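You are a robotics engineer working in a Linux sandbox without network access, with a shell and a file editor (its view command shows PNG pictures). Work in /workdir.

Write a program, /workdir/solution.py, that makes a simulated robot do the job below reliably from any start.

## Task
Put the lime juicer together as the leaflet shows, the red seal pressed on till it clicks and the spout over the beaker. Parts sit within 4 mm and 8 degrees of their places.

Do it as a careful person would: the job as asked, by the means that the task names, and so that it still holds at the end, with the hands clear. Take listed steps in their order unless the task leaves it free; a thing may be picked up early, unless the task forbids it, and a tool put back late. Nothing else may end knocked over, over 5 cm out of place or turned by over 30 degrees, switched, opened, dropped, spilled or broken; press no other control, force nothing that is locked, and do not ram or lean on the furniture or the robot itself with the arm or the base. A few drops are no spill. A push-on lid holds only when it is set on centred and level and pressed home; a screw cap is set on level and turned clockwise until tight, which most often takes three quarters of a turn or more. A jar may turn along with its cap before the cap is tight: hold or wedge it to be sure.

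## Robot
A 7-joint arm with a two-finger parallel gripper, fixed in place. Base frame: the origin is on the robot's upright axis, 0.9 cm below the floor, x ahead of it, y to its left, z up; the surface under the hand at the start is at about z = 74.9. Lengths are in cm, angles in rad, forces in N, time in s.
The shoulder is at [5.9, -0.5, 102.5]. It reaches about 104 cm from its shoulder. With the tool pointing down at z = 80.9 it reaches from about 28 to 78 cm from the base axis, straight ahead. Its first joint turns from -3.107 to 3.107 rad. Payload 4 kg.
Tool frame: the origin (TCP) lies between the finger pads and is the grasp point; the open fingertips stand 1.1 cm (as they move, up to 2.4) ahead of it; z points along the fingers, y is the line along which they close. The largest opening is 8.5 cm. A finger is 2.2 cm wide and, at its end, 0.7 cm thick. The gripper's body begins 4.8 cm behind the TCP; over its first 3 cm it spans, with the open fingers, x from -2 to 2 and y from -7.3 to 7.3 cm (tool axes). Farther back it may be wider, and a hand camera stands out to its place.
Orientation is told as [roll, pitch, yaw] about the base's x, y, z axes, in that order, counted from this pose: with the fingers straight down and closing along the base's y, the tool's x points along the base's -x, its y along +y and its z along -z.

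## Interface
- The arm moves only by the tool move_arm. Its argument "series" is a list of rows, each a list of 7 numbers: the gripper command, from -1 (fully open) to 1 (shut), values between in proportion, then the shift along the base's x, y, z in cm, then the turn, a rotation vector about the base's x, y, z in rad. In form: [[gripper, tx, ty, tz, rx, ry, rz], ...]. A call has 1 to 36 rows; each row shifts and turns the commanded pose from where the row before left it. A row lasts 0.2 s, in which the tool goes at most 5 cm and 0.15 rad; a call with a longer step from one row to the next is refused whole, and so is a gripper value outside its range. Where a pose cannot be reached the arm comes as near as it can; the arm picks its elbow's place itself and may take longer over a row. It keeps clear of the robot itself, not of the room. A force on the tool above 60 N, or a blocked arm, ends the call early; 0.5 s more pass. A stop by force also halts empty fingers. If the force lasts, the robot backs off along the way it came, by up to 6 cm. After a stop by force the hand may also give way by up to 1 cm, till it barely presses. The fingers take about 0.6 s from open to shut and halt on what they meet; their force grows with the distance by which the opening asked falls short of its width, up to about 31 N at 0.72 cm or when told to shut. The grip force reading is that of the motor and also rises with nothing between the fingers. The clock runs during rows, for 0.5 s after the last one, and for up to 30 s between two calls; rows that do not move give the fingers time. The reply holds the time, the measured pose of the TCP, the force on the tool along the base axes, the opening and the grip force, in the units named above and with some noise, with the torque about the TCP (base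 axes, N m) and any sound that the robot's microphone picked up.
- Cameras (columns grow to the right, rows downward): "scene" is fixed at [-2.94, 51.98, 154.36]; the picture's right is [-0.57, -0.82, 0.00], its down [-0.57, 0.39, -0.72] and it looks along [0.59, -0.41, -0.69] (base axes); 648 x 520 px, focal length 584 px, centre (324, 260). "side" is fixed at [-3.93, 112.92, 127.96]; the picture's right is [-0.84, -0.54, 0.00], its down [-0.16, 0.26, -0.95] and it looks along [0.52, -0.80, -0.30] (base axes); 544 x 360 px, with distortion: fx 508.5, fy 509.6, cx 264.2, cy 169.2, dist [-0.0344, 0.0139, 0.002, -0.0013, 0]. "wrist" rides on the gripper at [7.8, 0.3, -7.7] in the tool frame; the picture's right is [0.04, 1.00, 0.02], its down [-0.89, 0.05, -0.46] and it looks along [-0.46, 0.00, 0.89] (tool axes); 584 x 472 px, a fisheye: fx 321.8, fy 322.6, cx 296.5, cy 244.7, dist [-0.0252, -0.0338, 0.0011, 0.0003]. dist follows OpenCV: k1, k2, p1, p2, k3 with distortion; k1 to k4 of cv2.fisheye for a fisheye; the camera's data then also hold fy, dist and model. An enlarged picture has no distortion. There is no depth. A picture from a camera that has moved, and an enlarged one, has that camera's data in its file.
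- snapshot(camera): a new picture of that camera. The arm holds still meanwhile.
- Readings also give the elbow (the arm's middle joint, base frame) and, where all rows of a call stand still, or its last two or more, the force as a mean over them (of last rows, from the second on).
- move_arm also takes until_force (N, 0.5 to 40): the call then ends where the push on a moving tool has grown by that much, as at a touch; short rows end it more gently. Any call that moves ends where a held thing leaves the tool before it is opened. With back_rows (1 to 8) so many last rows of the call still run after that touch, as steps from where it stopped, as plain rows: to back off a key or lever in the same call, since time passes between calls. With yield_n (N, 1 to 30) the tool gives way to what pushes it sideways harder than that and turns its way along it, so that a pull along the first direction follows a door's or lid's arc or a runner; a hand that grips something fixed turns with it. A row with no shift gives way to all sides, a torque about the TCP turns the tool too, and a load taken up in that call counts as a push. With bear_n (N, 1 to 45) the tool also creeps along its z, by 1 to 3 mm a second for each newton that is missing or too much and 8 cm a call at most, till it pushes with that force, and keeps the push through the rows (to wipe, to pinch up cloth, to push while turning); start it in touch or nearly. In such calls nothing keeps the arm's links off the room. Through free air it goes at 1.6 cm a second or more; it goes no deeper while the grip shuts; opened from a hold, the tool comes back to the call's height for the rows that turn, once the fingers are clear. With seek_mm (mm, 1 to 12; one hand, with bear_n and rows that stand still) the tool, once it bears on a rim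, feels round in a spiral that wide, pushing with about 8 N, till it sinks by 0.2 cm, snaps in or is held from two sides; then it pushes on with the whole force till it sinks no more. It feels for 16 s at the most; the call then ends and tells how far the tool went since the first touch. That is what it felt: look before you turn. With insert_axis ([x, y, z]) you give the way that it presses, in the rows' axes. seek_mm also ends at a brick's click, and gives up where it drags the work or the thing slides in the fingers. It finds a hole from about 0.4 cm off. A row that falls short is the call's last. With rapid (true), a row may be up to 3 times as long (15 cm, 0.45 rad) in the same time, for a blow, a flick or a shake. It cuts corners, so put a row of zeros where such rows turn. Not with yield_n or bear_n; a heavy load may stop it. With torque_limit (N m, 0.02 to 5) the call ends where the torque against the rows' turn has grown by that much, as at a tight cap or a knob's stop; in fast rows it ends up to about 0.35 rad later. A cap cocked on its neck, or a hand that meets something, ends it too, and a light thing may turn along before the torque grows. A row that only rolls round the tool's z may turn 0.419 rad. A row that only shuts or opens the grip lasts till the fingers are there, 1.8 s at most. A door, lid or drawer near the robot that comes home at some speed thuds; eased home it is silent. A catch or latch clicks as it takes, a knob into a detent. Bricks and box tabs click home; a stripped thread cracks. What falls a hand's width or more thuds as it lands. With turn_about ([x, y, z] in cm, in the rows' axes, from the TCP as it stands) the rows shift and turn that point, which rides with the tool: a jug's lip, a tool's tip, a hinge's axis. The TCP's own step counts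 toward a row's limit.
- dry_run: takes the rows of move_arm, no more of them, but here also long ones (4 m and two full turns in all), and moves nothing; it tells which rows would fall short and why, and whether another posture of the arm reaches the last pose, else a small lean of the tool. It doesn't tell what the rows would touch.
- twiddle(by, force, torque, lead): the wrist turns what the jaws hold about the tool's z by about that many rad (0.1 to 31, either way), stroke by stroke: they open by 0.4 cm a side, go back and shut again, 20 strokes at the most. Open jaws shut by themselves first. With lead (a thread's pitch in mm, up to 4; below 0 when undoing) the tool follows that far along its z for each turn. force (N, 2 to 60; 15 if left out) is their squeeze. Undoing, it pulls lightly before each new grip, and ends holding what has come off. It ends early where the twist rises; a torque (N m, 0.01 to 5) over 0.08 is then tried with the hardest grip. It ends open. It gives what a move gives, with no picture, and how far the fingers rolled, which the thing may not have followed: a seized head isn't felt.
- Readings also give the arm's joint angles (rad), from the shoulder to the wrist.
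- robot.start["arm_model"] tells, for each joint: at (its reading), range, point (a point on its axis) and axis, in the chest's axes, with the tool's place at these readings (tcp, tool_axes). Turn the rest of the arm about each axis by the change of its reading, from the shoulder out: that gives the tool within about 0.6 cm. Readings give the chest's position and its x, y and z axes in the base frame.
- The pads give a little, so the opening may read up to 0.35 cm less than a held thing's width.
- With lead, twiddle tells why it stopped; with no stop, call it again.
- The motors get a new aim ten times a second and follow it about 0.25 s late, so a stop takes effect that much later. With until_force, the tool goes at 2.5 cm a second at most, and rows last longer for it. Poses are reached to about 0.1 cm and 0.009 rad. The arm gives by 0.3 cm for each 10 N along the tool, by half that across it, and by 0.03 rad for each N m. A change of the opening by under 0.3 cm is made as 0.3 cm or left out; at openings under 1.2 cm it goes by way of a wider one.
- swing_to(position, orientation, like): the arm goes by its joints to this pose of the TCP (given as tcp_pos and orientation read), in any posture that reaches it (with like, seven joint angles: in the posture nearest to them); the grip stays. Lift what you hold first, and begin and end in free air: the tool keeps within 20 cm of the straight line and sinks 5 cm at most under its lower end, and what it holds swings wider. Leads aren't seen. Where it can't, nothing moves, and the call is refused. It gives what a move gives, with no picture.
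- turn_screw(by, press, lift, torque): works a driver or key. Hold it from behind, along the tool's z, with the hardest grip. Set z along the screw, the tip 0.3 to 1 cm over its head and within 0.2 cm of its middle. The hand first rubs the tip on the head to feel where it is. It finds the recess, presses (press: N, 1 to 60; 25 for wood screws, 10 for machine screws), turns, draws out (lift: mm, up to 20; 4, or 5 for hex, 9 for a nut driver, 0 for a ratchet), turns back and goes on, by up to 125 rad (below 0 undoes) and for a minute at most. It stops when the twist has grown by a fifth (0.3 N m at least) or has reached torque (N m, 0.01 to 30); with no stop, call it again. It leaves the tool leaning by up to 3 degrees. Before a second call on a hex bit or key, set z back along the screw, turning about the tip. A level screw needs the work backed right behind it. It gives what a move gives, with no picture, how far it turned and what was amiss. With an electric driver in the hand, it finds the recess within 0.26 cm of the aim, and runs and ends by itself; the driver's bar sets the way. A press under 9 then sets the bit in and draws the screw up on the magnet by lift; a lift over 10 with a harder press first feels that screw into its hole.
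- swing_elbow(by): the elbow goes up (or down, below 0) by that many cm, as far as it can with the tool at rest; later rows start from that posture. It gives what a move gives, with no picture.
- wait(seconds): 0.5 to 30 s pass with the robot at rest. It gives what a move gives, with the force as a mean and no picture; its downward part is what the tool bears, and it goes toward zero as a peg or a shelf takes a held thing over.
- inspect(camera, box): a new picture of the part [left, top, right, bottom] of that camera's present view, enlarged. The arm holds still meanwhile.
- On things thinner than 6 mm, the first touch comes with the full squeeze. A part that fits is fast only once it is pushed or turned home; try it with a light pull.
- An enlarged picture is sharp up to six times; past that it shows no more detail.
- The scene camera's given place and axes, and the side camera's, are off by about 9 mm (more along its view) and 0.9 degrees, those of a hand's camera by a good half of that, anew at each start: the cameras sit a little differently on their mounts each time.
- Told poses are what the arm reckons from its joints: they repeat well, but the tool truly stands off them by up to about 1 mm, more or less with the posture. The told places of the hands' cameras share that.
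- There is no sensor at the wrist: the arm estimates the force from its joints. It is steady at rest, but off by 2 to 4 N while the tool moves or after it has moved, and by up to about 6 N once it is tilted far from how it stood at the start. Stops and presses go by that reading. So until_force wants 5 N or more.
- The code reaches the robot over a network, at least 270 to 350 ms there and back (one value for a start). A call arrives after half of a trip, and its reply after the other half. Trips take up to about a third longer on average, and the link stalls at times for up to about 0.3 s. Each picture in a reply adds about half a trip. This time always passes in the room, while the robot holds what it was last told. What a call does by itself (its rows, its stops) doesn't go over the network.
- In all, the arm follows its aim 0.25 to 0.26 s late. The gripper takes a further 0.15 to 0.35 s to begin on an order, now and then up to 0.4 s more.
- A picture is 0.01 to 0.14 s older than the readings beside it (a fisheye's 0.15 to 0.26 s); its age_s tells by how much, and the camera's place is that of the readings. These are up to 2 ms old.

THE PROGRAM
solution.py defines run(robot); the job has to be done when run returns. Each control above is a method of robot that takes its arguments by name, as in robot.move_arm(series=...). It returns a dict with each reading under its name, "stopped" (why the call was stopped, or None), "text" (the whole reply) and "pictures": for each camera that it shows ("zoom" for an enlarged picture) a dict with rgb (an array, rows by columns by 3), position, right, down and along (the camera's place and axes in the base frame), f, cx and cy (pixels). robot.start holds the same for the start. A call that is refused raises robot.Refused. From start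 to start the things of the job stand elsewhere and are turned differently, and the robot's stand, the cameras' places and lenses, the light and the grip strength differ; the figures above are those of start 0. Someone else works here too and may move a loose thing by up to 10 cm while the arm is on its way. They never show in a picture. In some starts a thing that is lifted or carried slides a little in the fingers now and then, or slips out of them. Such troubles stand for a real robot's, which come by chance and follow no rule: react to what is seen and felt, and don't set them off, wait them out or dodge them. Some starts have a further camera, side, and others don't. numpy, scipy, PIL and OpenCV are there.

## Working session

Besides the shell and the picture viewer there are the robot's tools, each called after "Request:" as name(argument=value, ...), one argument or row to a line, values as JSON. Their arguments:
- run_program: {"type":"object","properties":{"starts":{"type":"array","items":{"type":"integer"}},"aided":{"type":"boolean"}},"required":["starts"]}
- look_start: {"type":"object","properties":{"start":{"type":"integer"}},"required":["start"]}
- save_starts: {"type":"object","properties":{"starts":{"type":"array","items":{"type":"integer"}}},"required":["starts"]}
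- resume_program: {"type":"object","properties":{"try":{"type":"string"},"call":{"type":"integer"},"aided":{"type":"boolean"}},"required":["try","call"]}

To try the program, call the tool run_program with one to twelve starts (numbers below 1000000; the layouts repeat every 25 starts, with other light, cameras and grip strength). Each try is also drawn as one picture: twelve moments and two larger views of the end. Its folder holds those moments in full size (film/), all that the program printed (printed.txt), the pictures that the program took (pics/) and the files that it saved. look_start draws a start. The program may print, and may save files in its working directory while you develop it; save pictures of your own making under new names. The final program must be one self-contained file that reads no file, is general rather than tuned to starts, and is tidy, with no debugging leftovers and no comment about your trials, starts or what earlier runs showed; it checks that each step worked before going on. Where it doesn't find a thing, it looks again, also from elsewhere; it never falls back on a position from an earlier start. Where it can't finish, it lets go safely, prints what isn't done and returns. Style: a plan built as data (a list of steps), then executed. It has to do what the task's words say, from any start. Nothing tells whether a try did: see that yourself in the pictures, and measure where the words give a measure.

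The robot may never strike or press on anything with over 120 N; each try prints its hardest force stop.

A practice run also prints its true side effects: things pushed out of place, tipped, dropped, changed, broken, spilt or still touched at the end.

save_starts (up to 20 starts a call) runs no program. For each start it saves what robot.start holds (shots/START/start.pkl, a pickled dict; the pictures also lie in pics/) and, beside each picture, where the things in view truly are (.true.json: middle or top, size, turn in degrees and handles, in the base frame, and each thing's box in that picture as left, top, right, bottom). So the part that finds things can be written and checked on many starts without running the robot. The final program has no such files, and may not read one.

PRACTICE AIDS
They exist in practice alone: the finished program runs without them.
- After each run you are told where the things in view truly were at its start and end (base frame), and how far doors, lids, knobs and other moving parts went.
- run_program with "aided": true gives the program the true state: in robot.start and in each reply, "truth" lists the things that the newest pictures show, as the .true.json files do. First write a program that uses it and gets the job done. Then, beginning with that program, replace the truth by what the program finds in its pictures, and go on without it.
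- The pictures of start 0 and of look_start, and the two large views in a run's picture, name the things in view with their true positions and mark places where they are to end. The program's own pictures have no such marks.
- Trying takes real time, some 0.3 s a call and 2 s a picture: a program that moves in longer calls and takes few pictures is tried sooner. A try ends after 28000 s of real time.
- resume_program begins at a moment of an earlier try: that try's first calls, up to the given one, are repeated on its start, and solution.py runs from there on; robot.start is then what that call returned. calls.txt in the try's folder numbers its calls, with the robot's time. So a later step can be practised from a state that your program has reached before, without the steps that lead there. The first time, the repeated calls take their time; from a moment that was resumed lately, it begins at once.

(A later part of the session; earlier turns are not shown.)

```bash
cd /workdir && cat dev/src/p2_vision.py dev/src/p4_arm.py
```

```text
# ---------------------------------------------------------------- pictures

DIRECTIONS = 8  # edge directions that are told apart


class View:
    """A picture of the hand camera. `mount` (shift, turn) corrects its told place and is shared by all views."""

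    def __init__(self, picture, tool, opening, mount):
        self.rgb = np.asarray(picture["rgb"], np.uint8)
        self.size = np.array(self.rgb.shape[1::-1])
        self.focal = np.array([picture["f"], picture.get("fy", picture["f"])])
        self.centre = np.array([picture["cx"], picture["cy"]]) - 0.5
        self.model, self.dist = picture.get("model"), picture.get("dist")
        axes = np.c_[picture["right"], picture["down"], picture["along"]]
        self.told = pose(picture["position"], Rotation.from_matrix(axes).as_rotvec())
        self.tool, self.opening, self.mount = tool, opening, mount
        self._edge_gaps = None

    @property
    def pose(self):
        return self.told @ pose(self.mount[:3], self.mount[3:])

    def pixels(self, local):
        """Pixels of points given in the camera's frame."""
        flat = local[..., :2] / np.maximum(local[..., 2:], 1e-3)
        if self.model == "fisheye":
            radius = np.hypot(flat[..., 0], flat[..., 1]) + 1e-9
            angle = np.arctan(radius)
            flat = flat * (angle * np.polyval([*self.dist[::-1], 1], angle ** 2) / radius)[..., None]
        elif self.model:
            flat = flat * np.polyval([*self.dist[1::-1], 1], np.minimum((flat ** 2).sum(-1), 3))[..., None]
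        return flat * self.focal + self.centre

    def project(self, points):
        return self.pixels(unapply(self.pose, points))

    def frames(self, pixels):
        """Which pixels lie well inside the picture and inside a fisheye's circle."""
        inside = ((pixels > 4) & (pixels < self.size - 5)).all(-1)
        if self.model == "fisheye":
            inside &= np.linalg.norm(pixels - self.centre, axis=-1) < 0.535 * self.size[0]
        return inside

    def shows(self, points, bodies=()):
        """Which points are in the picture and hidden neither by the hand nor by the bodies."""
        eye = self.pose[:3, 3]
        seen = self.frames(self.project(points))
        local = unapply(self.tool, points)
        rays = unapply(self.tool, eye) - local
        for low, high in finger_boxes(self.opening) + HOUSING[:2]:
            enter, leave = ray_spans(local, rays, np.subtract(low, 0.12), np.add(high, 0.12))
            seen &= leave < enter
        for body in bodies:
            seen[seen] = ~body.hides(points[seen], eye)
        return seen

    def box_round(self, points):
        """The box to enlarge so that it shows the points, or None if they are out of sight."""
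        local = unapply(self.pose, points[self.frames(self.project(points))])
        if len(local) < 10:
            return None
        flat = local[:, :2] / local[:, 2:]
        margin = 0.05 + 0.04 * np.ptp(flat, axis=0).max()
        (left, top), (right, bottom) = flat.min(0) - margin, flat.max(0) + margin
        corners = self.pixels(np.array([[[left, top, 1], [left, bottom, 1]], [[right, top, 1], [right, bottom, 1]]]))
        low = np.clip([corners[0, :, 0].max(), corners[:, 0, 1].max()], 0, self.size - 24)
        high = np.clip([corners[1, :, 0].min(), corners[:, 1, 1].min()], low + 24, self.size)
        return [int(value) for value in (*low, *high)]

    @property
    def edge_gaps(self):
        """For each edge direction, every pixel's distance from the nearest such edge."""
        if self._edge_gaps is None:
            soft = cv2.GaussianBlur(self.rgb.astype(np.float32), (0, 0), 0.9)
            dx, dy = cv2.Sobel(soft, -1, 1, 0), cv2.Sobel(soft, -1, 0, 1)
            channel = (dx ** 2 + dy ** 2).argmax(2)[..., None]
            dx, dy = (np.take_along_axis(slope, channel, 2)[..., 0] for slope in (dx, dy))
            edges = cv2.Canny(dx.astype(np.int16), dy.astype(np.int16), 14, 32, L2gradient=True) > 0
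            direction = np.arctan2(dy, dx) / np.pi * DIRECTIONS
            self._edge_gaps = np.stack([cv2.distanceTransform(
                np.uint8(~(edges & (abs(wrap(direction - k, DIRECTIONS)) < 0.9))), cv2.DIST_L2, 3)
                for k in range(DIRECTIONS)]).astype(np.float16)
        return self._edge_gaps

    def nearest_edges(self, pixels, normals, reach):
        """Offset along its normal and strength (0 to 1) of the likeliest edge near each pixel."""
        offsets = np.arange(-np.ceil(2.5 * reach) - 3, np.ceil(2.5 * reach) + 3.1, 0.5)
        image, along = self.rgb.astype(np.float32), normals[:, ::-1] * [1, -1]
        colours = 0
        for shift in (-2, -0.7, 0.7, 2):
            spots = (pixels + shift * along)[:, None] + offsets[:, None] * normals[:, None]
            colours = colours + cv2.remap(image, spots.astype(np.float32), None, cv2.INTER_LINEAR,
                                          borderMode=cv2.BORDER_REPLICATE) / 4
        slope = 2 * np.linalg.norm(gaussian_filter1d(colours, 1.4, axis=1, order=1), axis=2)
        left, middle, right = slope[:, :-2], slope[:, 1:-1], slope[:, 2:]
        strength = ((middle > left) & (middle >= right)) * middle ** 2 / (middle ** 2 + 7.0 ** 2)
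        best = np.arange(len(pixels)), (strength * np.exp(-0.5 * (offsets[1:-1] / reach) ** 2)).argmax(1)
        between = (left[best] - right[best]) / (left[best] - 2 * middle[best] + right[best] - 1e-6)
        return offsets[1:-1][best[1]] + 0.25 * np.clip(between, -1, 1), strength[best]


# ---------------------------------------------------------------- fitting a body to pictures


def doubt(shift=0.0, rise=0.0, tilt=0.0, yaw=0.0, size=0.0, mount=0.0):
    """How far off a guess may be: the body's place, turn and size, then the camera's mount."""
    return np.array([shift, shift, rise, tilt, tilt, yaw, size, *(mount * np.repeat([0.45, 0.008], 3))])


class Outline:
    """The edges of a body that one view shows. Those against a background count the most."""

    def __init__(self, view, body, others):
        self.view = view
        samples = body.shape.edges(body.to_local(view.pose[:3, 3]))
        samples = samples[view.shows(body.to_world(samples[:, 0]), [body, *others])]
        self.points = samples[:, 0]
        self.pixels = view.project(body.to_world(self.points))
        tangent, face_a, face_b = ((view.project(body.to_world(self.points + 0.01 * samples[:, k])) - self.pixels)
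                                   / 0.01 for k in (1, 2, 3))
        self.normals = unit(tangent)[:, ::-1] * [1, -1]
        side_a, side_b = (face_a * self.normals).sum(1), (face_b * self.normals).sum(1)
        self.weights = np.where(side_a * side_b > 0, 1, np.where(np.minimum(abs(side_a), abs(side_b)) > 3, 0.5, 0.1))
        angles = np.arctan2(self.normals[:, 1], self.normals[:, 0])
        self.directions = np.round(angles / np.pi * DIRECTIONS).astype(int) % DIRECTIONS


class Fit:
    """Moves a guessed body, within its doubt, until its edges lie on those of the pictures.

    `body` is the result, `match` the share of its edges that the pictures bear out,
    `seen` how many edge samples were in sight and `mount_change` the camera's correction.
    """

    def __init__(self, guess, views, spread, others=(), pivot=None):
        self.guess, self.views, self.others = guess, views, others
        self.pivot = guess.middle if pivot is None else pivot
        self.basis = np.diag(spread)[spread > 0]
        self.body, self.match, self.mount_change = guess, 0.0, np.zeros(6)
        state = np.zeros(len(self.basis))
        if not self._trace(state):
            return
        starts = [state, *self._search(state)]
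        state = max((self._settle(start, (3, 2, 1.4, 1)) for start in starts), key=self._merit)
        if not self._trace(state):
            return
        state = self._settle(state, (1.6, 1.2, 1, 1))
        self.body, self.mount_change = self._unpack(state)
        self.match = self._match(state)

    def _unpack(self, state):
        change = state @ self.basis
        moved = pose(self.pivot + change[:3], change[3:6]) @ pose(-self.pivot) @ self.guess.pose
        return Body(self.guess.name, moved, self.guess.scale * (1 + change[6])), change[7:]

    def _trace(self, state):
        body = self._unpack(state)[0]
        outlines = [Outline(view, body, self.others) for view in self.views]
        self.outlines = [outline for outline in outlines if len(outline.points)]
        self.seen = sum(outline.weights.sum() for outline in self.outlines)
        return self.seen >= 12

    def _pixels(self, state):
        body, change = self._unpack(state)
        mount = self.views[0].mount + change
        mount = pose(mount[:3], mount[3:])
        return [o.view.pixels(unapply(o.view.told @ mount, body.to_world(o.points))) for o in self.outlines]

    def _linearise(self, state):
        """Each outline's pixels and how they move with the state."""
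        pixels = self._pixels(state)
        nudged = [self._pixels(state + 1e-3 * step) for step in np.eye(len(state))]
        return pixels, [np.stack([n[k] - own for n in nudged], -1) / 1e-3 for k, own in enumerate(pixels)]

    def _edges(self, pixels, reach):
        found = [o.view.nearest_edges(own, o.normals, reach) for o, own in zip(self.outlines, pixels)]
        offsets, strengths = np.concatenate(found, 1)
        return offsets, strengths * np.concatenate([o.weights for o in self.outlines])

    def _match(self, state):
        offsets, weights = self._edges(self._pixels(state), 1.2)
        return (weights * np.exp(-0.5 * (offsets / 1.2) ** 2)).sum() / self.seen

    def _merit(self, state):
        return self._match(state) - 0.002 * state @ state

    def _search(self, state):
        """A few good, distinct starting states, from a swarm that closes in on the pictures' edges."""
        random = np.random.default_rng(0)
        pixels, slopes = self._linearise(state)
        motion = np.concatenate([np.einsum("nd,ndk->nk", o.normals, s) for o, s in zip(self.outlines, slopes)])
        stiffness = motion.T @ motion / len(motion)
        picks = [random.random(len(o.weights)) < o.weights * 260 / self.seen for o in self.outlines]
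        swarm = random.normal(size=(2500, len(state)))
        for reach in np.geomspace(np.clip(np.sqrt(np.trace(stiffness)) / 3, 2, 10), 1.3, 7):
            score = 0
            for outline, own, slope, pick in zip(self.outlines, pixels, slopes, picks):
                spots = own[pick, :, None] + slope[pick] @ swarm.T + 0.5
                column, row = (np.clip(spots[:, k], 0, outline.view.size[k] - 1).astype(int) for k in (0, 1))
                gaps = outline.view.edge_gaps[outline.directions[pick, None], row, column].astype(np.float32)
                score = score + (1 / (1 + (gaps / reach) ** 2)).sum(0)
            score = score / max(sum(map(np.sum, picks)), 1) - 0.002 * (swarm ** 2).sum(1)
            ranked, leaders = swarm[np.argsort(-score)[:300]], []
            while len(ranked) and len(leaders) < 20:
                leaders.append(ranked[0])
                apart = ranked - ranked[0]
                ranked = ranked[((apart @ stiffness) * apart).sum(1) > reach ** 2]
            scatter = np.linalg.inv(stiffness * len(state) / (1.5 * reach) ** 2 + 4 * np.eye(len(state)))
            parents = np.array(leaders)[(random.random(900) ** 2 * len(leaders)).astype(int)]
            swarm = np.r_[leaders, parents + random.normal(size=parents.shape) @ np.linalg.cholesky(scatter).T]
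        return state + leaders[:4]

    def _settle(self, state, reaches):
        """Robust least squares on the distances to the nearest edges."""
        for reach in reaches:
            pixels, slopes = self._linearise(state)
            motion = np.concatenate([np.einsum("nd,ndk->nk", o.normals, s) for o, s in zip(self.outlines, slopes)])
            offsets, weights = self._edges(pixels, reach)
            step = np.zeros(len(state))
            for _ in range(5):
                weighted = motion.T * (weights / (1 + ((offsets - motion @ step) / reach) ** 2) ** 2)
                step = np.linalg.solve(weighted @ motion + 2 * np.eye(len(state)), weighted @ offsets - 2 * state)
            state = state + step
        return state


# ---------------------------------------------------------------- the arm


class Trouble(Exception):
    """Something did not go as planned; the step looks again and starts over."""


class Arm:
    """Moves the tool and takes the hand camera's pictures."""

    def __init__(self, robot):
        self.robot, self.reading = robot, robot.start
        self.command = -1.0
        self.clicks = 0
        model = robot.start["arm_model"]
        joints, chest = np.array(model["point"]), np.array(robot.start["chest position"])
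        self.shoulder = chest + [*joints[0, :2], joints[1, 2]]
        self.upper, self.lower, self.hand = np.linalg.norm(
            np.diff([joints[1], joints[3], joints[5], model["tcp"]], axis=0), axis=1)
        self.shortest, self.longest = 27.0, self.upper + self.lower - 1.1
        self.mount = np.zeros(6)
        self.first_view = View(robot.start["pictures"]["wrist"], self.pose, self.opening, self.mount)
        self.lens = np.linalg.inv(self.pose) @ self.first_view.told

    @property
    def pose(self):
        matrix = pose(self.reading["tcp_pos"])
        matrix[:3, :3] = Rotation.from_euler("xyz", self.reading["orientation"]).as_matrix() @ np.diag([-1, 1, -1])
        return matrix

    @property
    def opening(self):
        return self.reading["grip_width"]

    def wrist(self, poses):
        """The wrist's centre as seen from the shoulder."""
        return poses[..., :3, 3] - self.hand * poses[..., :3, 2] - self.shoulder

    def bearing(self, point):
        return np.arctan2(point[1] - self.shoulder[1], point[0] - self.shoulder[0])

    def posture(self, poses):
        """Joint angles that reach each pose with the elbow up."""
        poses = np.reshape(poses, (-1, 4, 4))
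        wrist = self.wrist(poses)
        span = np.linalg.norm(wrist, axis=1)
        swing = np.arctan2(wrist[:, 1], wrist[:, 0])
        bend = np.arccos(np.clip((span ** 2 - self.upper ** 2 - self.lower ** 2) / (2 * self.upper * self.lower), -1, 1))
        lift = np.arccos(wrist[:, 2] / span) - np.arctan2(np.sin(bend), self.upper / self.lower + np.cos(bend))
        forearm = Rotation.from_euler("ZY", np.c_[swing, lift + bend]).as_matrix()
        rest = forearm.transpose(0, 2, 1) @ poses[:, :3, :3]
        return np.c_[swing, lift, 0 * lift, bend, -np.arctan2(rest[:, 1, 2], rest[:, 0, 2]),
                     np.arccos(np.clip(rest[:, 2, 2], -1, 1)), np.arctan2(rest[:, 2, 1], rest[:, 2, 0])]

    def strain(self, poses):
        """0 for poses that are easy to reach, 1 for each joint at its limit, infinite beyond."""
        joints = self.posture(poses)
        span = np.linalg.norm(self.wrist(np.reshape(poses, (-1, 4, 4))), axis=1)
        ranges = [(span, self.longest - 4, self.longest), (span, self.shortest + 3, self.shortest),
                  (abs(joints[:, 4]), 1.0, 1.5), (joints[:, 5], 1.65, 1.92), (joints[:, 5], 0.45, 0.2),
                  (abs(joints[:, 6]), 1.6, 2.8)]
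        shares = np.array([np.maximum((value - easy) / (limit - easy), 0) for value, easy, limit in ranges])
        return np.where(shares.max(0) > 1.02, np.inf, (shares ** 2).sum(0))

    def drawn_in(self, matrix):
        """The pose, shifted level toward or from the shoulder as far as the arm's length demands."""
        wrist = self.wrist(matrix)
        limits = np.sqrt(np.maximum(np.array([self.shortest, self.longest]) ** 2 - wrist[2] ** 2, 0))
        distance = np.hypot(*wrist[:2])
        return pose(wrist * [1, 1, 0] * (np.clip(distance, *limits) / distance - 1)) @ matrix

    def to_polar(self, matrix):
        """Bearing, distance and height of a pose, then its heading from that bearing, its lean and its roll."""
        bearing, (heading, lean, roll) = self.bearing(matrix[:3, 3]), hand_angles(matrix)
        distance = np.hypot(*(matrix[:2, 3] - self.shoulder[:2]))
        return np.array([bearing, distance, matrix[2, 3], wrap(heading - bearing), lean, roll])

    def from_polar(self, polar):
        bearing, distance, height, heading, lean, roll = polar
        place = self.shoulder[:2] + distance * np.array([np.cos(bearing), np.sin(bearing)])
        return hand_pose([*place, height], bearing + heading, lean, roll)

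    def _note(self, reading):
        self.reading = reading
        self.clicks += "click" in reading["text"].lower()

    def follow(self, poses, rest=0, **options):
        """Goes through the poses, one a row, then rests for some rows. Tells why it stopped early, if it did."""
        trail = [self.pose, *poses]
        rows = [[self.command, *(b - a)[:3, 3], *turn_between(a, b)] for a, b in zip(trail, trail[1:])]
        rows = np.array(rows + [[self.command, 0, 0, 0, 0, 0, 0]] * rest).tolist()
        for first in range(0, len(rows), 36):
            self._note(self.robot.move_arm(series=rows[first:first + 36], **options))
            if self.reading["stopped"] or "out of reach" in self.reading["text"]:
                return self.reading["stopped"] or "out of reach"
        return None

    def line(self, goal, stride=3.0, rest=0, **options):
        start = self.pose
        shift, turn = (goal - start)[:3, 3], turn_between(start, goal)
        count = int(max(np.linalg.norm(shift) / stride, np.linalg.norm(turn) / 0.12)) + 1
        shares = np.arange(1, count + 1) / count
        return self.follow([pose(start[:3, 3] + share * shift, share * turn) @ pose(-start[:3, 3]) @ start
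                            for share in shares], rest, **options)

    def error(self, goal):
        """How far the tool is from a pose; a turn counts as it would 8 cm from the TCP."""
        return np.hypot(np.linalg.norm((goal - self.pose)[:3, 3]), 8 * np.linalg.norm(turn_between(self.pose, goal)))

    def align(self, goal):
        """Goes straight to a pose nearby and corrects what is left over."""
        for _ in range(3):
            stopped = self.line(goal, 2.0, rest=1)
            if stopped:
                raise Trouble(stopped)
            if self.error(goal) < 0.05:
                break

    def set_opening(self, opening):
        self.command = float(np.clip(1 - 2 * opening / FULL_OPENING, -1, 1))
        self.follow([], rest=6)
        for _ in range(3):
            before = self.opening
            if abs(before - opening) < 0.1:
                break
            self.follow([], rest=2)
            if abs(self.opening - before) < 0.03:
                break

    def raise_elbow(self):
        """The elbow drifts sideways over many moves; this brings it back up. It wants room round the hand."""
        try:
            self._note(self.robot.swing_to(position=self.reading["tcp_pos"], orientation=self.reading["orientation"],
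                                           like=self.posture(self.pose)[0].tolist()))
        except self.robot.Refused:
            self._note(self.robot.swing_elbow(by=10))

    def swing(self, goal):
        orientation = Rotation.from_matrix(goal[:3, :3] @ np.diag([-1, 1, -1])).as_euler("xyz")
        self._note(self.robot.swing_to(position=goal[:3, 3].tolist(), orientation=orientation.tolist(),
                                       like=self.posture(goal)[0].tolist()))

    def view_from(self, tool, opening=None):
        """The hand camera as it would stand with the tool at a pose, to plan with."""
        view = View(self.robot.start["pictures"]["wrist"], tool, opening or self.opening, self.mount)
        view.told = tool @ self.lens
        return view

    def look(self, points=None):
        """A new picture, enlarged round the points if there are any."""
        box = None if points is None else self.view_from(self.pose).box_round(points)
        if box is None:
            picture = self.robot.snapshot(camera="wrist")["pictures"]["wrist"]
        else:
            picture = self.robot.inspect(camera="wrist", box=box)["pictures"]["zoom"]
        view = View(picture, None, self.opening, self.mount)
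        view.tool = view.told @ np.linalg.inv(self.lens)
        return view


# ---------------------------------------------------------------- moving among the things


def hand_points(opening):
    """Points on the hand, and how much more room each wants than a fingertip does."""
    fingers = finger_boxes(opening)
    clouds = [box_points(fingers[:4], 0.5), box_points(fingers[4:], 1.0), box_points(HOUSING, 1.5)]
    return np.concatenate(clouds), np.repeat([0, 0.15, 0.6], [len(cloud) for cloud in clouds])


class Room:
    """What is known of the table, and ways across it that keep clear of everything."""

    def __init__(self, arm):
        self.arm = arm
        self.bodies = {}
        self.table, self.scale = 74.0, 0.97  # first guesses, until the base is measured
        self.held = None  # the body in the fingers, with its pose in the tool frame

    def others(self, *names):
        return [body for name, body in self.bodies.items() if name not in names]

    def clearance(self, points, wants=0.0, bodies=None):
        """The least distance of the points from the bodies, less what each point wants."""
        low, high = points.min(0)[:2], points.max(0)[:2]
        least = FAR
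        for body in self.bodies.values() if bodies is None else bodies:
            extent = np.hypot(*body.shape.high[:2]) * body.scale + FAR
            if np.linalg.norm(np.clip(body.middle[:2], low, high) - body.middle[:2]) < extent:
                least = min(least, (body.gap(points) - wants).min())
        return least

    def _route(self, goal, height, distance):
        """The legs of a way up, across at that height and within that distance, and down."""
        arm = self.arm
        start, end = arm.to_polar(arm.pose), arm.to_polar(goal)
        tops = [np.r_[polar[:2], max(polar[2], height), polar[3:]] for polar in (start, end)]
        inner = [np.r_[polar[0], min(polar[1], distance), polar[2:]] for polar in tops]
        stations = [start, tops[0], *inner, tops[1], end]
        stride = 3.5 if self.held else 4.5
        legs = []
        for a, b in zip(stations, stations[1:]):
            change = b - a
            length = np.linalg.norm(change[:3] * [max(a[1], b[1]), 1, 1.2])
            turn = np.hypot(change[0] + change[3], change[4]) + abs(change[5])
            count = int(np.ceil(max(length / stride, turn / 0.135) - 1e-6))
            legs.append([arm.drawn_in(arm.from_polar(a + change * (k + 1) / count)) for k in range(count)])
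        return legs

    def _best_route(self, goal):
        points = box_points(finger_boxes(self.arm.opening) + HOUSING, 2.5)
        if self.held:
            points = np.r_[points, self.held.points[::3]]
        best, best_room = None, -np.inf
        lowest = min(self.arm.pose[2, 3], goal[2, 3])
        for distance in (99, 62, 50):
            for height in np.arange(lowest, max(lowest, self.table + 36) + 1, 3.0):
                legs = self._route(goal, height, distance)
                across = legs[0][-1:] + legs[1] + legs[2] + legs[3]
                if not across:
                    return legs
                clouds = [apply(matrix, points) for matrix in across]
                room = min(min(self.clearance(cloud), cloud[:, 2].min() - self.table) for cloud in clouds)
                room = min(room, 3.0) - 0.5 * np.isinf(self.arm.strain(across)).any()
                if room >= 3.0:
                    return legs
                if room > best_room + 0.05:
                    best, best_room = legs, room
        if best_room < 0.5:
            raise Trouble("no free way for the hand")
        return best

    def travel(self, goal, rest=2):
        """Goes up, across and straight down to the goal."""
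        for _ in range(3):
            legs = [leg for leg in self._best_route(goal) if leg]
            stopped = self.arm.follow([matrix for leg in legs for matrix in leg + leg[-1:]][:-1], max(rest, not legs))
            if stopped == "out of reach":
                self.arm.raise_elbow()
            elif stopped:
                raise Trouble(stopped)
            elif self.arm.error(goal) < 0.8:
                return
        raise Trouble("the arm does not reach its goal")

    def viewpoint(self, body, target, distance, heading=None, lean=0.25, margin=3.5):
        """A free tool pose, near the one asked for, from which the camera sees the body's point `target`."""
        arm = self.arm
        heading = arm.to_polar(arm.pose)[3] * 0.6 if heading is None else heading
        options = np.stack(np.meshgrid(np.arange(-2.4, 2.5, 0.4), np.arange(-0.2, 0.9, 0.15),
                                       distance + np.array([-4, 0, 3, 6, 10, 15]), [0.1, 0.3, 0.5]), -1).reshape(-1, 4)
        poses = []
        for turn, slant, away, aside in options:
            spot = LENS + away * np.array([-np.sin(aside), 0, np.cos(aside)])
            poses.append(hand_pose(target, arm.bearing(target) + turn, slant) @ pose(-spot))
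        costs = abs(options - [heading, lean, distance, 0.4]) @ [0.6, 1.5, 0.08, 1.5] + 0.5 * arm.strain(poses)
        points = box_points(finger_boxes(arm.opening) + HOUSING, 2.5)
        marks, others = body.points[::12], self.others(body.name)
        best, best_cost = None, np.inf
        for k in np.argsort(costs):
            if costs[k] >= best_cost:
                break
            cloud = apply(poses[k], points)
            if cloud[:, 2].min() > self.table + 10 and self.clearance(cloud) >= margin:
                cost = costs[k] + 2.5 * (1 - arm.view_from(poses[k]).shows(marks, others).mean())
                if cost < best_cost:
                    best, best_cost = poses[k], cost
        if best is None:
            raise Trouble(f"no place from which to see the {body.name}")
        return best
```

```bash
cd /workdir && cat dev/harness.py dev/capture.py dev/tools.py dev/basic.py
```

```text
# ---- dev harness
import sys, pickle, time, os
sys.path.insert(0, '/workdir/dev')
from basic import axes
np.set_printoptions(precision=2, suppress=True, linewidth=220)
LOG = []; TRUTH = {}
_dbg = open('debug.txt', 'w')
def dbg(*a): print(*a, file=_dbg, flush=True)
class Spy:
    def __init__(s, r):
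        s.r = r; s.start = r.start; s.Refused = r.Refused; s.last = r.start; s.n = 0
        for t in r.start.get('truth') or []: TRUTH[t['name'].split()[-1]] = t
    def __getattr__(s, name):
        def call(**k):
            s.n += 1
            try: r = getattr(s.r, name)(**k)
            except s.Refused as e: dbg('   REFUSED', name, e); raise
            for t in r.get('truth') or []: TRUTH[t['name'].split()[-1]] = t
            if 'tcp_pos' in r:
                s.last = r
                extra = [l for l in r['text'].split('\n') if l.split(':')[0] not in ('clock', 'tcp_pos', 'orientation', 'contact_force', 'mean force', 'wrist_torque', 'grip_width', 'grasp_force', 'joint angles', 'elbow', 'chest position', 'chest axes', "joints allow a turn about the tool's z of")]
                dbg('   #%d' % s.n, name[:5], len(k.get('series', [])), {a: b for a, b in k.items() if a not in ('series', 'position', 'orientation', 'like')} or '', 't', r['clock'], np.array(r['tcp_pos']), 'F', np.round(r.get('mean force', r['contact_force']), 1), 'w', r['grip_width'], 'q3', r['joint angles'][2], *extra)
            return r
        return call
_look = Arm.look
def look(self, points=None):
    v = _look(self, points)
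    f = sys._getframe(1)
    v.index = len(LOG)
    LOG.append(dict(tag=f.f_code.co_name, jpg=cv2.imencode('.png', v.rgb)[1], state={k: x for k, x in v.__dict__.items() if k not in ('rgb', 'mount')}, mount=self.mount.copy(), truth=dict(TRUTH)))
    return v
Arm.look = look
def save(**extra): pickle.dump(dict(views=LOG, **extra), open('log.pkl', 'wb'))
def tbody(n, s=None):
    t = axes([TRUTH[n]])[n]
    return Body(n, pose([*t['c'][:2], t['z0']], UP * t['yaw']), s or TRUTH['base']['size'][0] / 20.8)
SURVEY=[(0.75,44,0.35),(0.35,57,0.5),(0,40,0.25),(-0.35,57,0.5),(-0.8,50,0.45)]
CAL=[(0,.3,36),(-1.0,.55,30),(-2.0,.1,17),(0,-.05,17),(1.0,.55,19),(2.0,0,30)]
def run(robot):
    robot=Spy(robot); arm=Arm(robot); room=Room(arm)
    for n in TRUTH:
        if n!='leaflet': room.bodies[n]=tbody(n)
    room.table=room.bodies['base'].position[2]
    S=SURVEY if arm.pose[1,3]>0 else SURVEY[::-1]
    P=[arm.from_polar([b,d,114,0,l,0]) for b,d,l in S]
    arm.line(raised(arm.pose,max(0,112-arm.pose[2,3])),4.5)
    arm.swing(P[0])
    for p in P: room.travel(p); arm.look()
    if 'leaflet' in TRUTH:
        t=TRUTH['leaflet'];y=np.radians(t['yaw']+90);dbg(t)
        room.bodies['leaflet']=Body('leaflet',pose([*t['centre'][:2],room.table],UP*y)@pose([-t['size'][1]/2,0,0]),t['size'][0]/43)
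    b=room.bodies['base']
    for h,l,d in CAL:
        t0=time.time();p=room.viewpoint(b,b.to_world(UP*11),d,h,l);dbg('VIEW',h,l,d,arm.to_polar(p),time.time()-t0)
        room.travel(p); arm.look(b.points)
    save(truth=dict(TRUTH))
import sys,glob,pickle,time,numpy as np,cv2
sys.path.insert(0,'/workdir/dev')
from basic import axes,tool_R
open('/tmp/sol.py','w').write(''.join(open(f).read() for f in sorted(glob.glob('/workdir/dev/src/p*.py'))))
sys.path.insert(0,'/tmp')
from sol import *
import sol
np.set_printoptions(precision=3,suppress=True,linewidth=200)
def mkview(l,mount):
    T=np.eye(4);T[:3,:3]=tool_R(l['ori']);T[:3,3]=l['tcp']; return View(l['pic'],T,l['w'],mount)
def tbody(n,t,s): return Body(n,pose([*t['c'][:2],t['z0']],UP*t['yaw']),s)
def draw(v,bodies,others=(),size=None):
    im=v.rgb.copy()
    for b in bodies:
        o=Outline(v,b,[x for x in list(bodies)+list(others) if x is not b])
        if not len(o.points): continue
        off,st=v.nearest_edges(o.pixels,o.normals,1.2)
        for u,w,d,s in zip(o.pixels,o.weights,off,st):
            if w>.2: cv2.circle(im,tuple(np.round(u*16).astype(int)),20 if w==1 else 10,(0,255,255) if abs(d)<1.2 and s>.3 else (255,0,255),-1,cv2.LINE_AA,4)
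    im=np.pad(im,((0,584-im.shape[0]),(0,0),(0,0)))
    return im if size is None else cv2.resize(im,(size,size),interpolation=cv2.INTER_AREA)
def sheet(ims,cols,out='/tmp/a.png'):
    ims=list(ims);ims+=[ims[0]*0]*(-len(ims)%cols)
    cv2.imwrite(out,np.vstack([np.hstack(ims[i:i+cols]) for i in range(0,len(ims),cols)])[...,::-1])
import numpy as np, pickle, time, os
from scipy.spatial.transform import Rotation as Rot
DOWN=np.diag([-1.,1,-1])
def tool_R(o): return Rot.from_euler('xyz',o).as_matrix()@DOWN
def Rz(a): return Rot.from_rotvec([0,0,a]).as_matrix()
def Ry(a): return Rot.from_rotvec([0,a,0]).as_matrix()
def Rx(a): return Rot.from_rotvec([a,0,0]).as_matrix()
class A:
    def __init__(s,robot):
        s.r=robot; s.last=robot.start; s.g=-1; s.log=[]
        s.p=np.array(s.last['tcp_pos']); s.R=tool_R(s.last['orientation'])
    def sync(s):
        s.p=np.array(s.last['tcp_pos']); s.R=tool_R(s.last['orientation'])
    def go(s,p=None,R=None,g=None,step=4.,still=0,show=True,**kw):
        p=s.p if p is None else np.array(p,float); R=s.R if R is None else R
        if g is not None: s.g=g
        d=p-s.p; w=Rot.from_matrix(R@s.R.T).as_rotvec()
        n=int(max(1,np.ceil(np.linalg.norm(d)/step),np.ceil(np.linalg.norm(w)/0.14)))
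        rows=[[s.g,*(d/n),*(w/n)]]*n+[[s.g,0,0,0,0,0,0]]*still
        t=time.time()
        s.last=s.r.move_arm(series=[list(map(float,r)) for r in rows],**kw)
        s.p=p;s.R=R
        if show: print('GO',p.round(2),'%.1fs'%(time.time()-t),list(s.last.get('pictures',{})),' | '.join(l for l in s.last['text'].split('\n') if not l.startswith('chest')))
        if s.last['stopped']: s.sync()
        return s.last
    def snap(s,tag,cam='wrist',box=None):
        t=time.time()
        r=s.r.snapshot(camera=cam) if box is None else s.r.inspect(camera=cam,box=[int(b) for b in box])
        p=list(r['pictures'].values())[0]
        s.log.append(dict(tag=tag,pic=p,tcp=s.last['tcp_pos'],ori=s.last['orientation'],q=s.last['joint angles'],w=s.last['grip_width'],truth=r.get('truth')))
        print('SNAP',tag,'%.1fs'%(time.time()-t),list(r.keys()) if len(s.log)<3 else '',r['text'][:80])
        return p
    def save(s): pickle.dump(s.log,open('log.pkl','wb'))
def project(c,P):
    d=np.atleast_2d(P)-c['position']; x=d@c['right'];y=d@c['down'];z=d@c['along']
    if c.get('model')=='fisheye':
        r=np.hypot(x,y)+1e-12; t=np.arctan2(r,z); k=c['dist']
        td=t*(1+k[0]*t**2+k[1]*t**4+k[2]*t**6+k[3]*t**8); a=x*td/r;b=y*td/r
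    else: a=x/z;b=y/z
    return np.c_[c['f']*a+c['cx'],c.get('fy',c['f'])*b+c['cy']]
def boxat(c,P,rad):
    u=project(c,P)[0]; h=rad/np.linalg.norm(P-c['position'])*c['f']
    H,W=c['rgb'].shape[:2]
    return [max(0,u[0]-h*W/H),max(0,u[1]-h),min(W,u[0]+h*W/H),min(H,u[1]+h)]
def hand_R(psi,l):
    c,s=np.cos(psi),np.sin(psi)
    x=np.array([c*np.cos(l),s*np.cos(l),np.sin(l)]); z=np.array([c*np.sin(l),s*np.sin(l),-np.cos(l)])
    return np.c_[x,np.cross(z,x),z]
S0=np.array([6,0,102.5])
def posture(p,R):
    W=p-30.95*R[:,2]-S0; d=np.linalg.norm(W); a,b=42.08,31.44
    if not 25<d<72.5: return None
    az=np.arctan2(W[1],W[0]); q4=np.arccos((d*d-a*a-b*b)/(2*a*b))
    q2=np.arccos(W[2]/d)-np.arctan2(b*np.sin(q4),a+b*np.cos(q4))
    M=(Rz(az)@Ry(q2+q4)).T@R@Rz(np.pi)
    e=Rot.from_matrix(M).as_euler('ZYZ')
    return np.array([az,q2,0,q4,-e[0],e[1],-e[2]])
def ori(R): return Rot.from_matrix(R@DOWN).as_euler('xyz')
def path(a,p,psi,l,still=3,g=None,step=4,**kw):
    if g is not None: a.g=g
    p=np.array(p,float); a.sync()
    n=int(max(1,np.ceil(np.linalg.norm(p-a.p)/step),np.ceil(np.hypot(psi-a.psi,l-a.l)/.125)))
    rows=[];P0=a.p.copy()
    for k in range(1,n+1):
        t=k/n; q=P0+(p-P0)*t; R=hand_R(a.psi+(psi-a.psi)*t,a.l+(l-a.l)*t)
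        rows.append([a.g,*(q-a.p),*Rot.from_matrix(R@a.R.T).as_rotvec()]); a.p=q;a.R=R
    rows+=[[a.g,0,0,0,0,0,0]]*still
    for k in range(0,len(rows),36): a.last=a.r.move_arm(series=[list(map(float,r)) for r in rows[k:k+36]],**kw)
    a.psi=psi;a.l=l
    e=np.array(a.last['tcp_pos'])-p; w=Rot.from_matrix(tool_R(a.last['orientation'])@a.R.T).as_rotvec()
    q=posture(p,a.R)
    extra=[l for l in a.last['text'].split('\n') if l.split(':')[0] not in ('clock','tcp_pos','orientation','contact_force','mean force','wrist_torque','grip_width','grasp_force','joint angles','elbow','chest position','chest axes',"joints allow a turn about the tool's z of")]
    print('P',p.round(1),'err',e.round(2),w.round(3),'q',np.round(a.last['joint angles'],2),None if q is None else q.round(2),'F',a.last.get('mean force',a.last['contact_force']),'w',a.last['grip_width'],a.last['grasp_force'],extra)
    if a.last['stopped']: a.sync()
def swing(a,p,psi,l):
    p=np.array(p,float);R=hand_R(psi,l)
    a.last=a.r.swing_to(position=p.tolist(),orientation=ori(R).tolist(),like=posture(p,R).tolist())
    print('SWING',a.last['text'].replace('\n',' | '),posture(p,R))
    a.p=p;a.R=R;a.psi=psi;a.l=l
def axes(truth):
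    T={}
    for t in truth:
        y=np.radians(t['yaw']); c=np.array(t['centre'],float); n=t['name'].split()[-1]
        if n in('base','bowl'): c-=(t['size'][0]-t['size'][1])/2*np.array([np.cos(y),np.sin(y),0])
        T[n]=dict(c=c,yaw=y,r=t['size'][1]/2,z0=t['foot_top_z'][0],z1=t['foot_top_z'][1])
    return T

def elbow(a):
    if abs(a.last['joint angles'][2])>.35:
        q=a.last['joint angles'];t=a.last['clock'];p=a.last['tcp_pos']
        try:
            a.last=a.r.swing_elbow(by=20)
            print('ELBOW',q,t,p,a.last['text'].replace('\n',' | '))
        except Exception as e: print('ELBOW refused',e)
```

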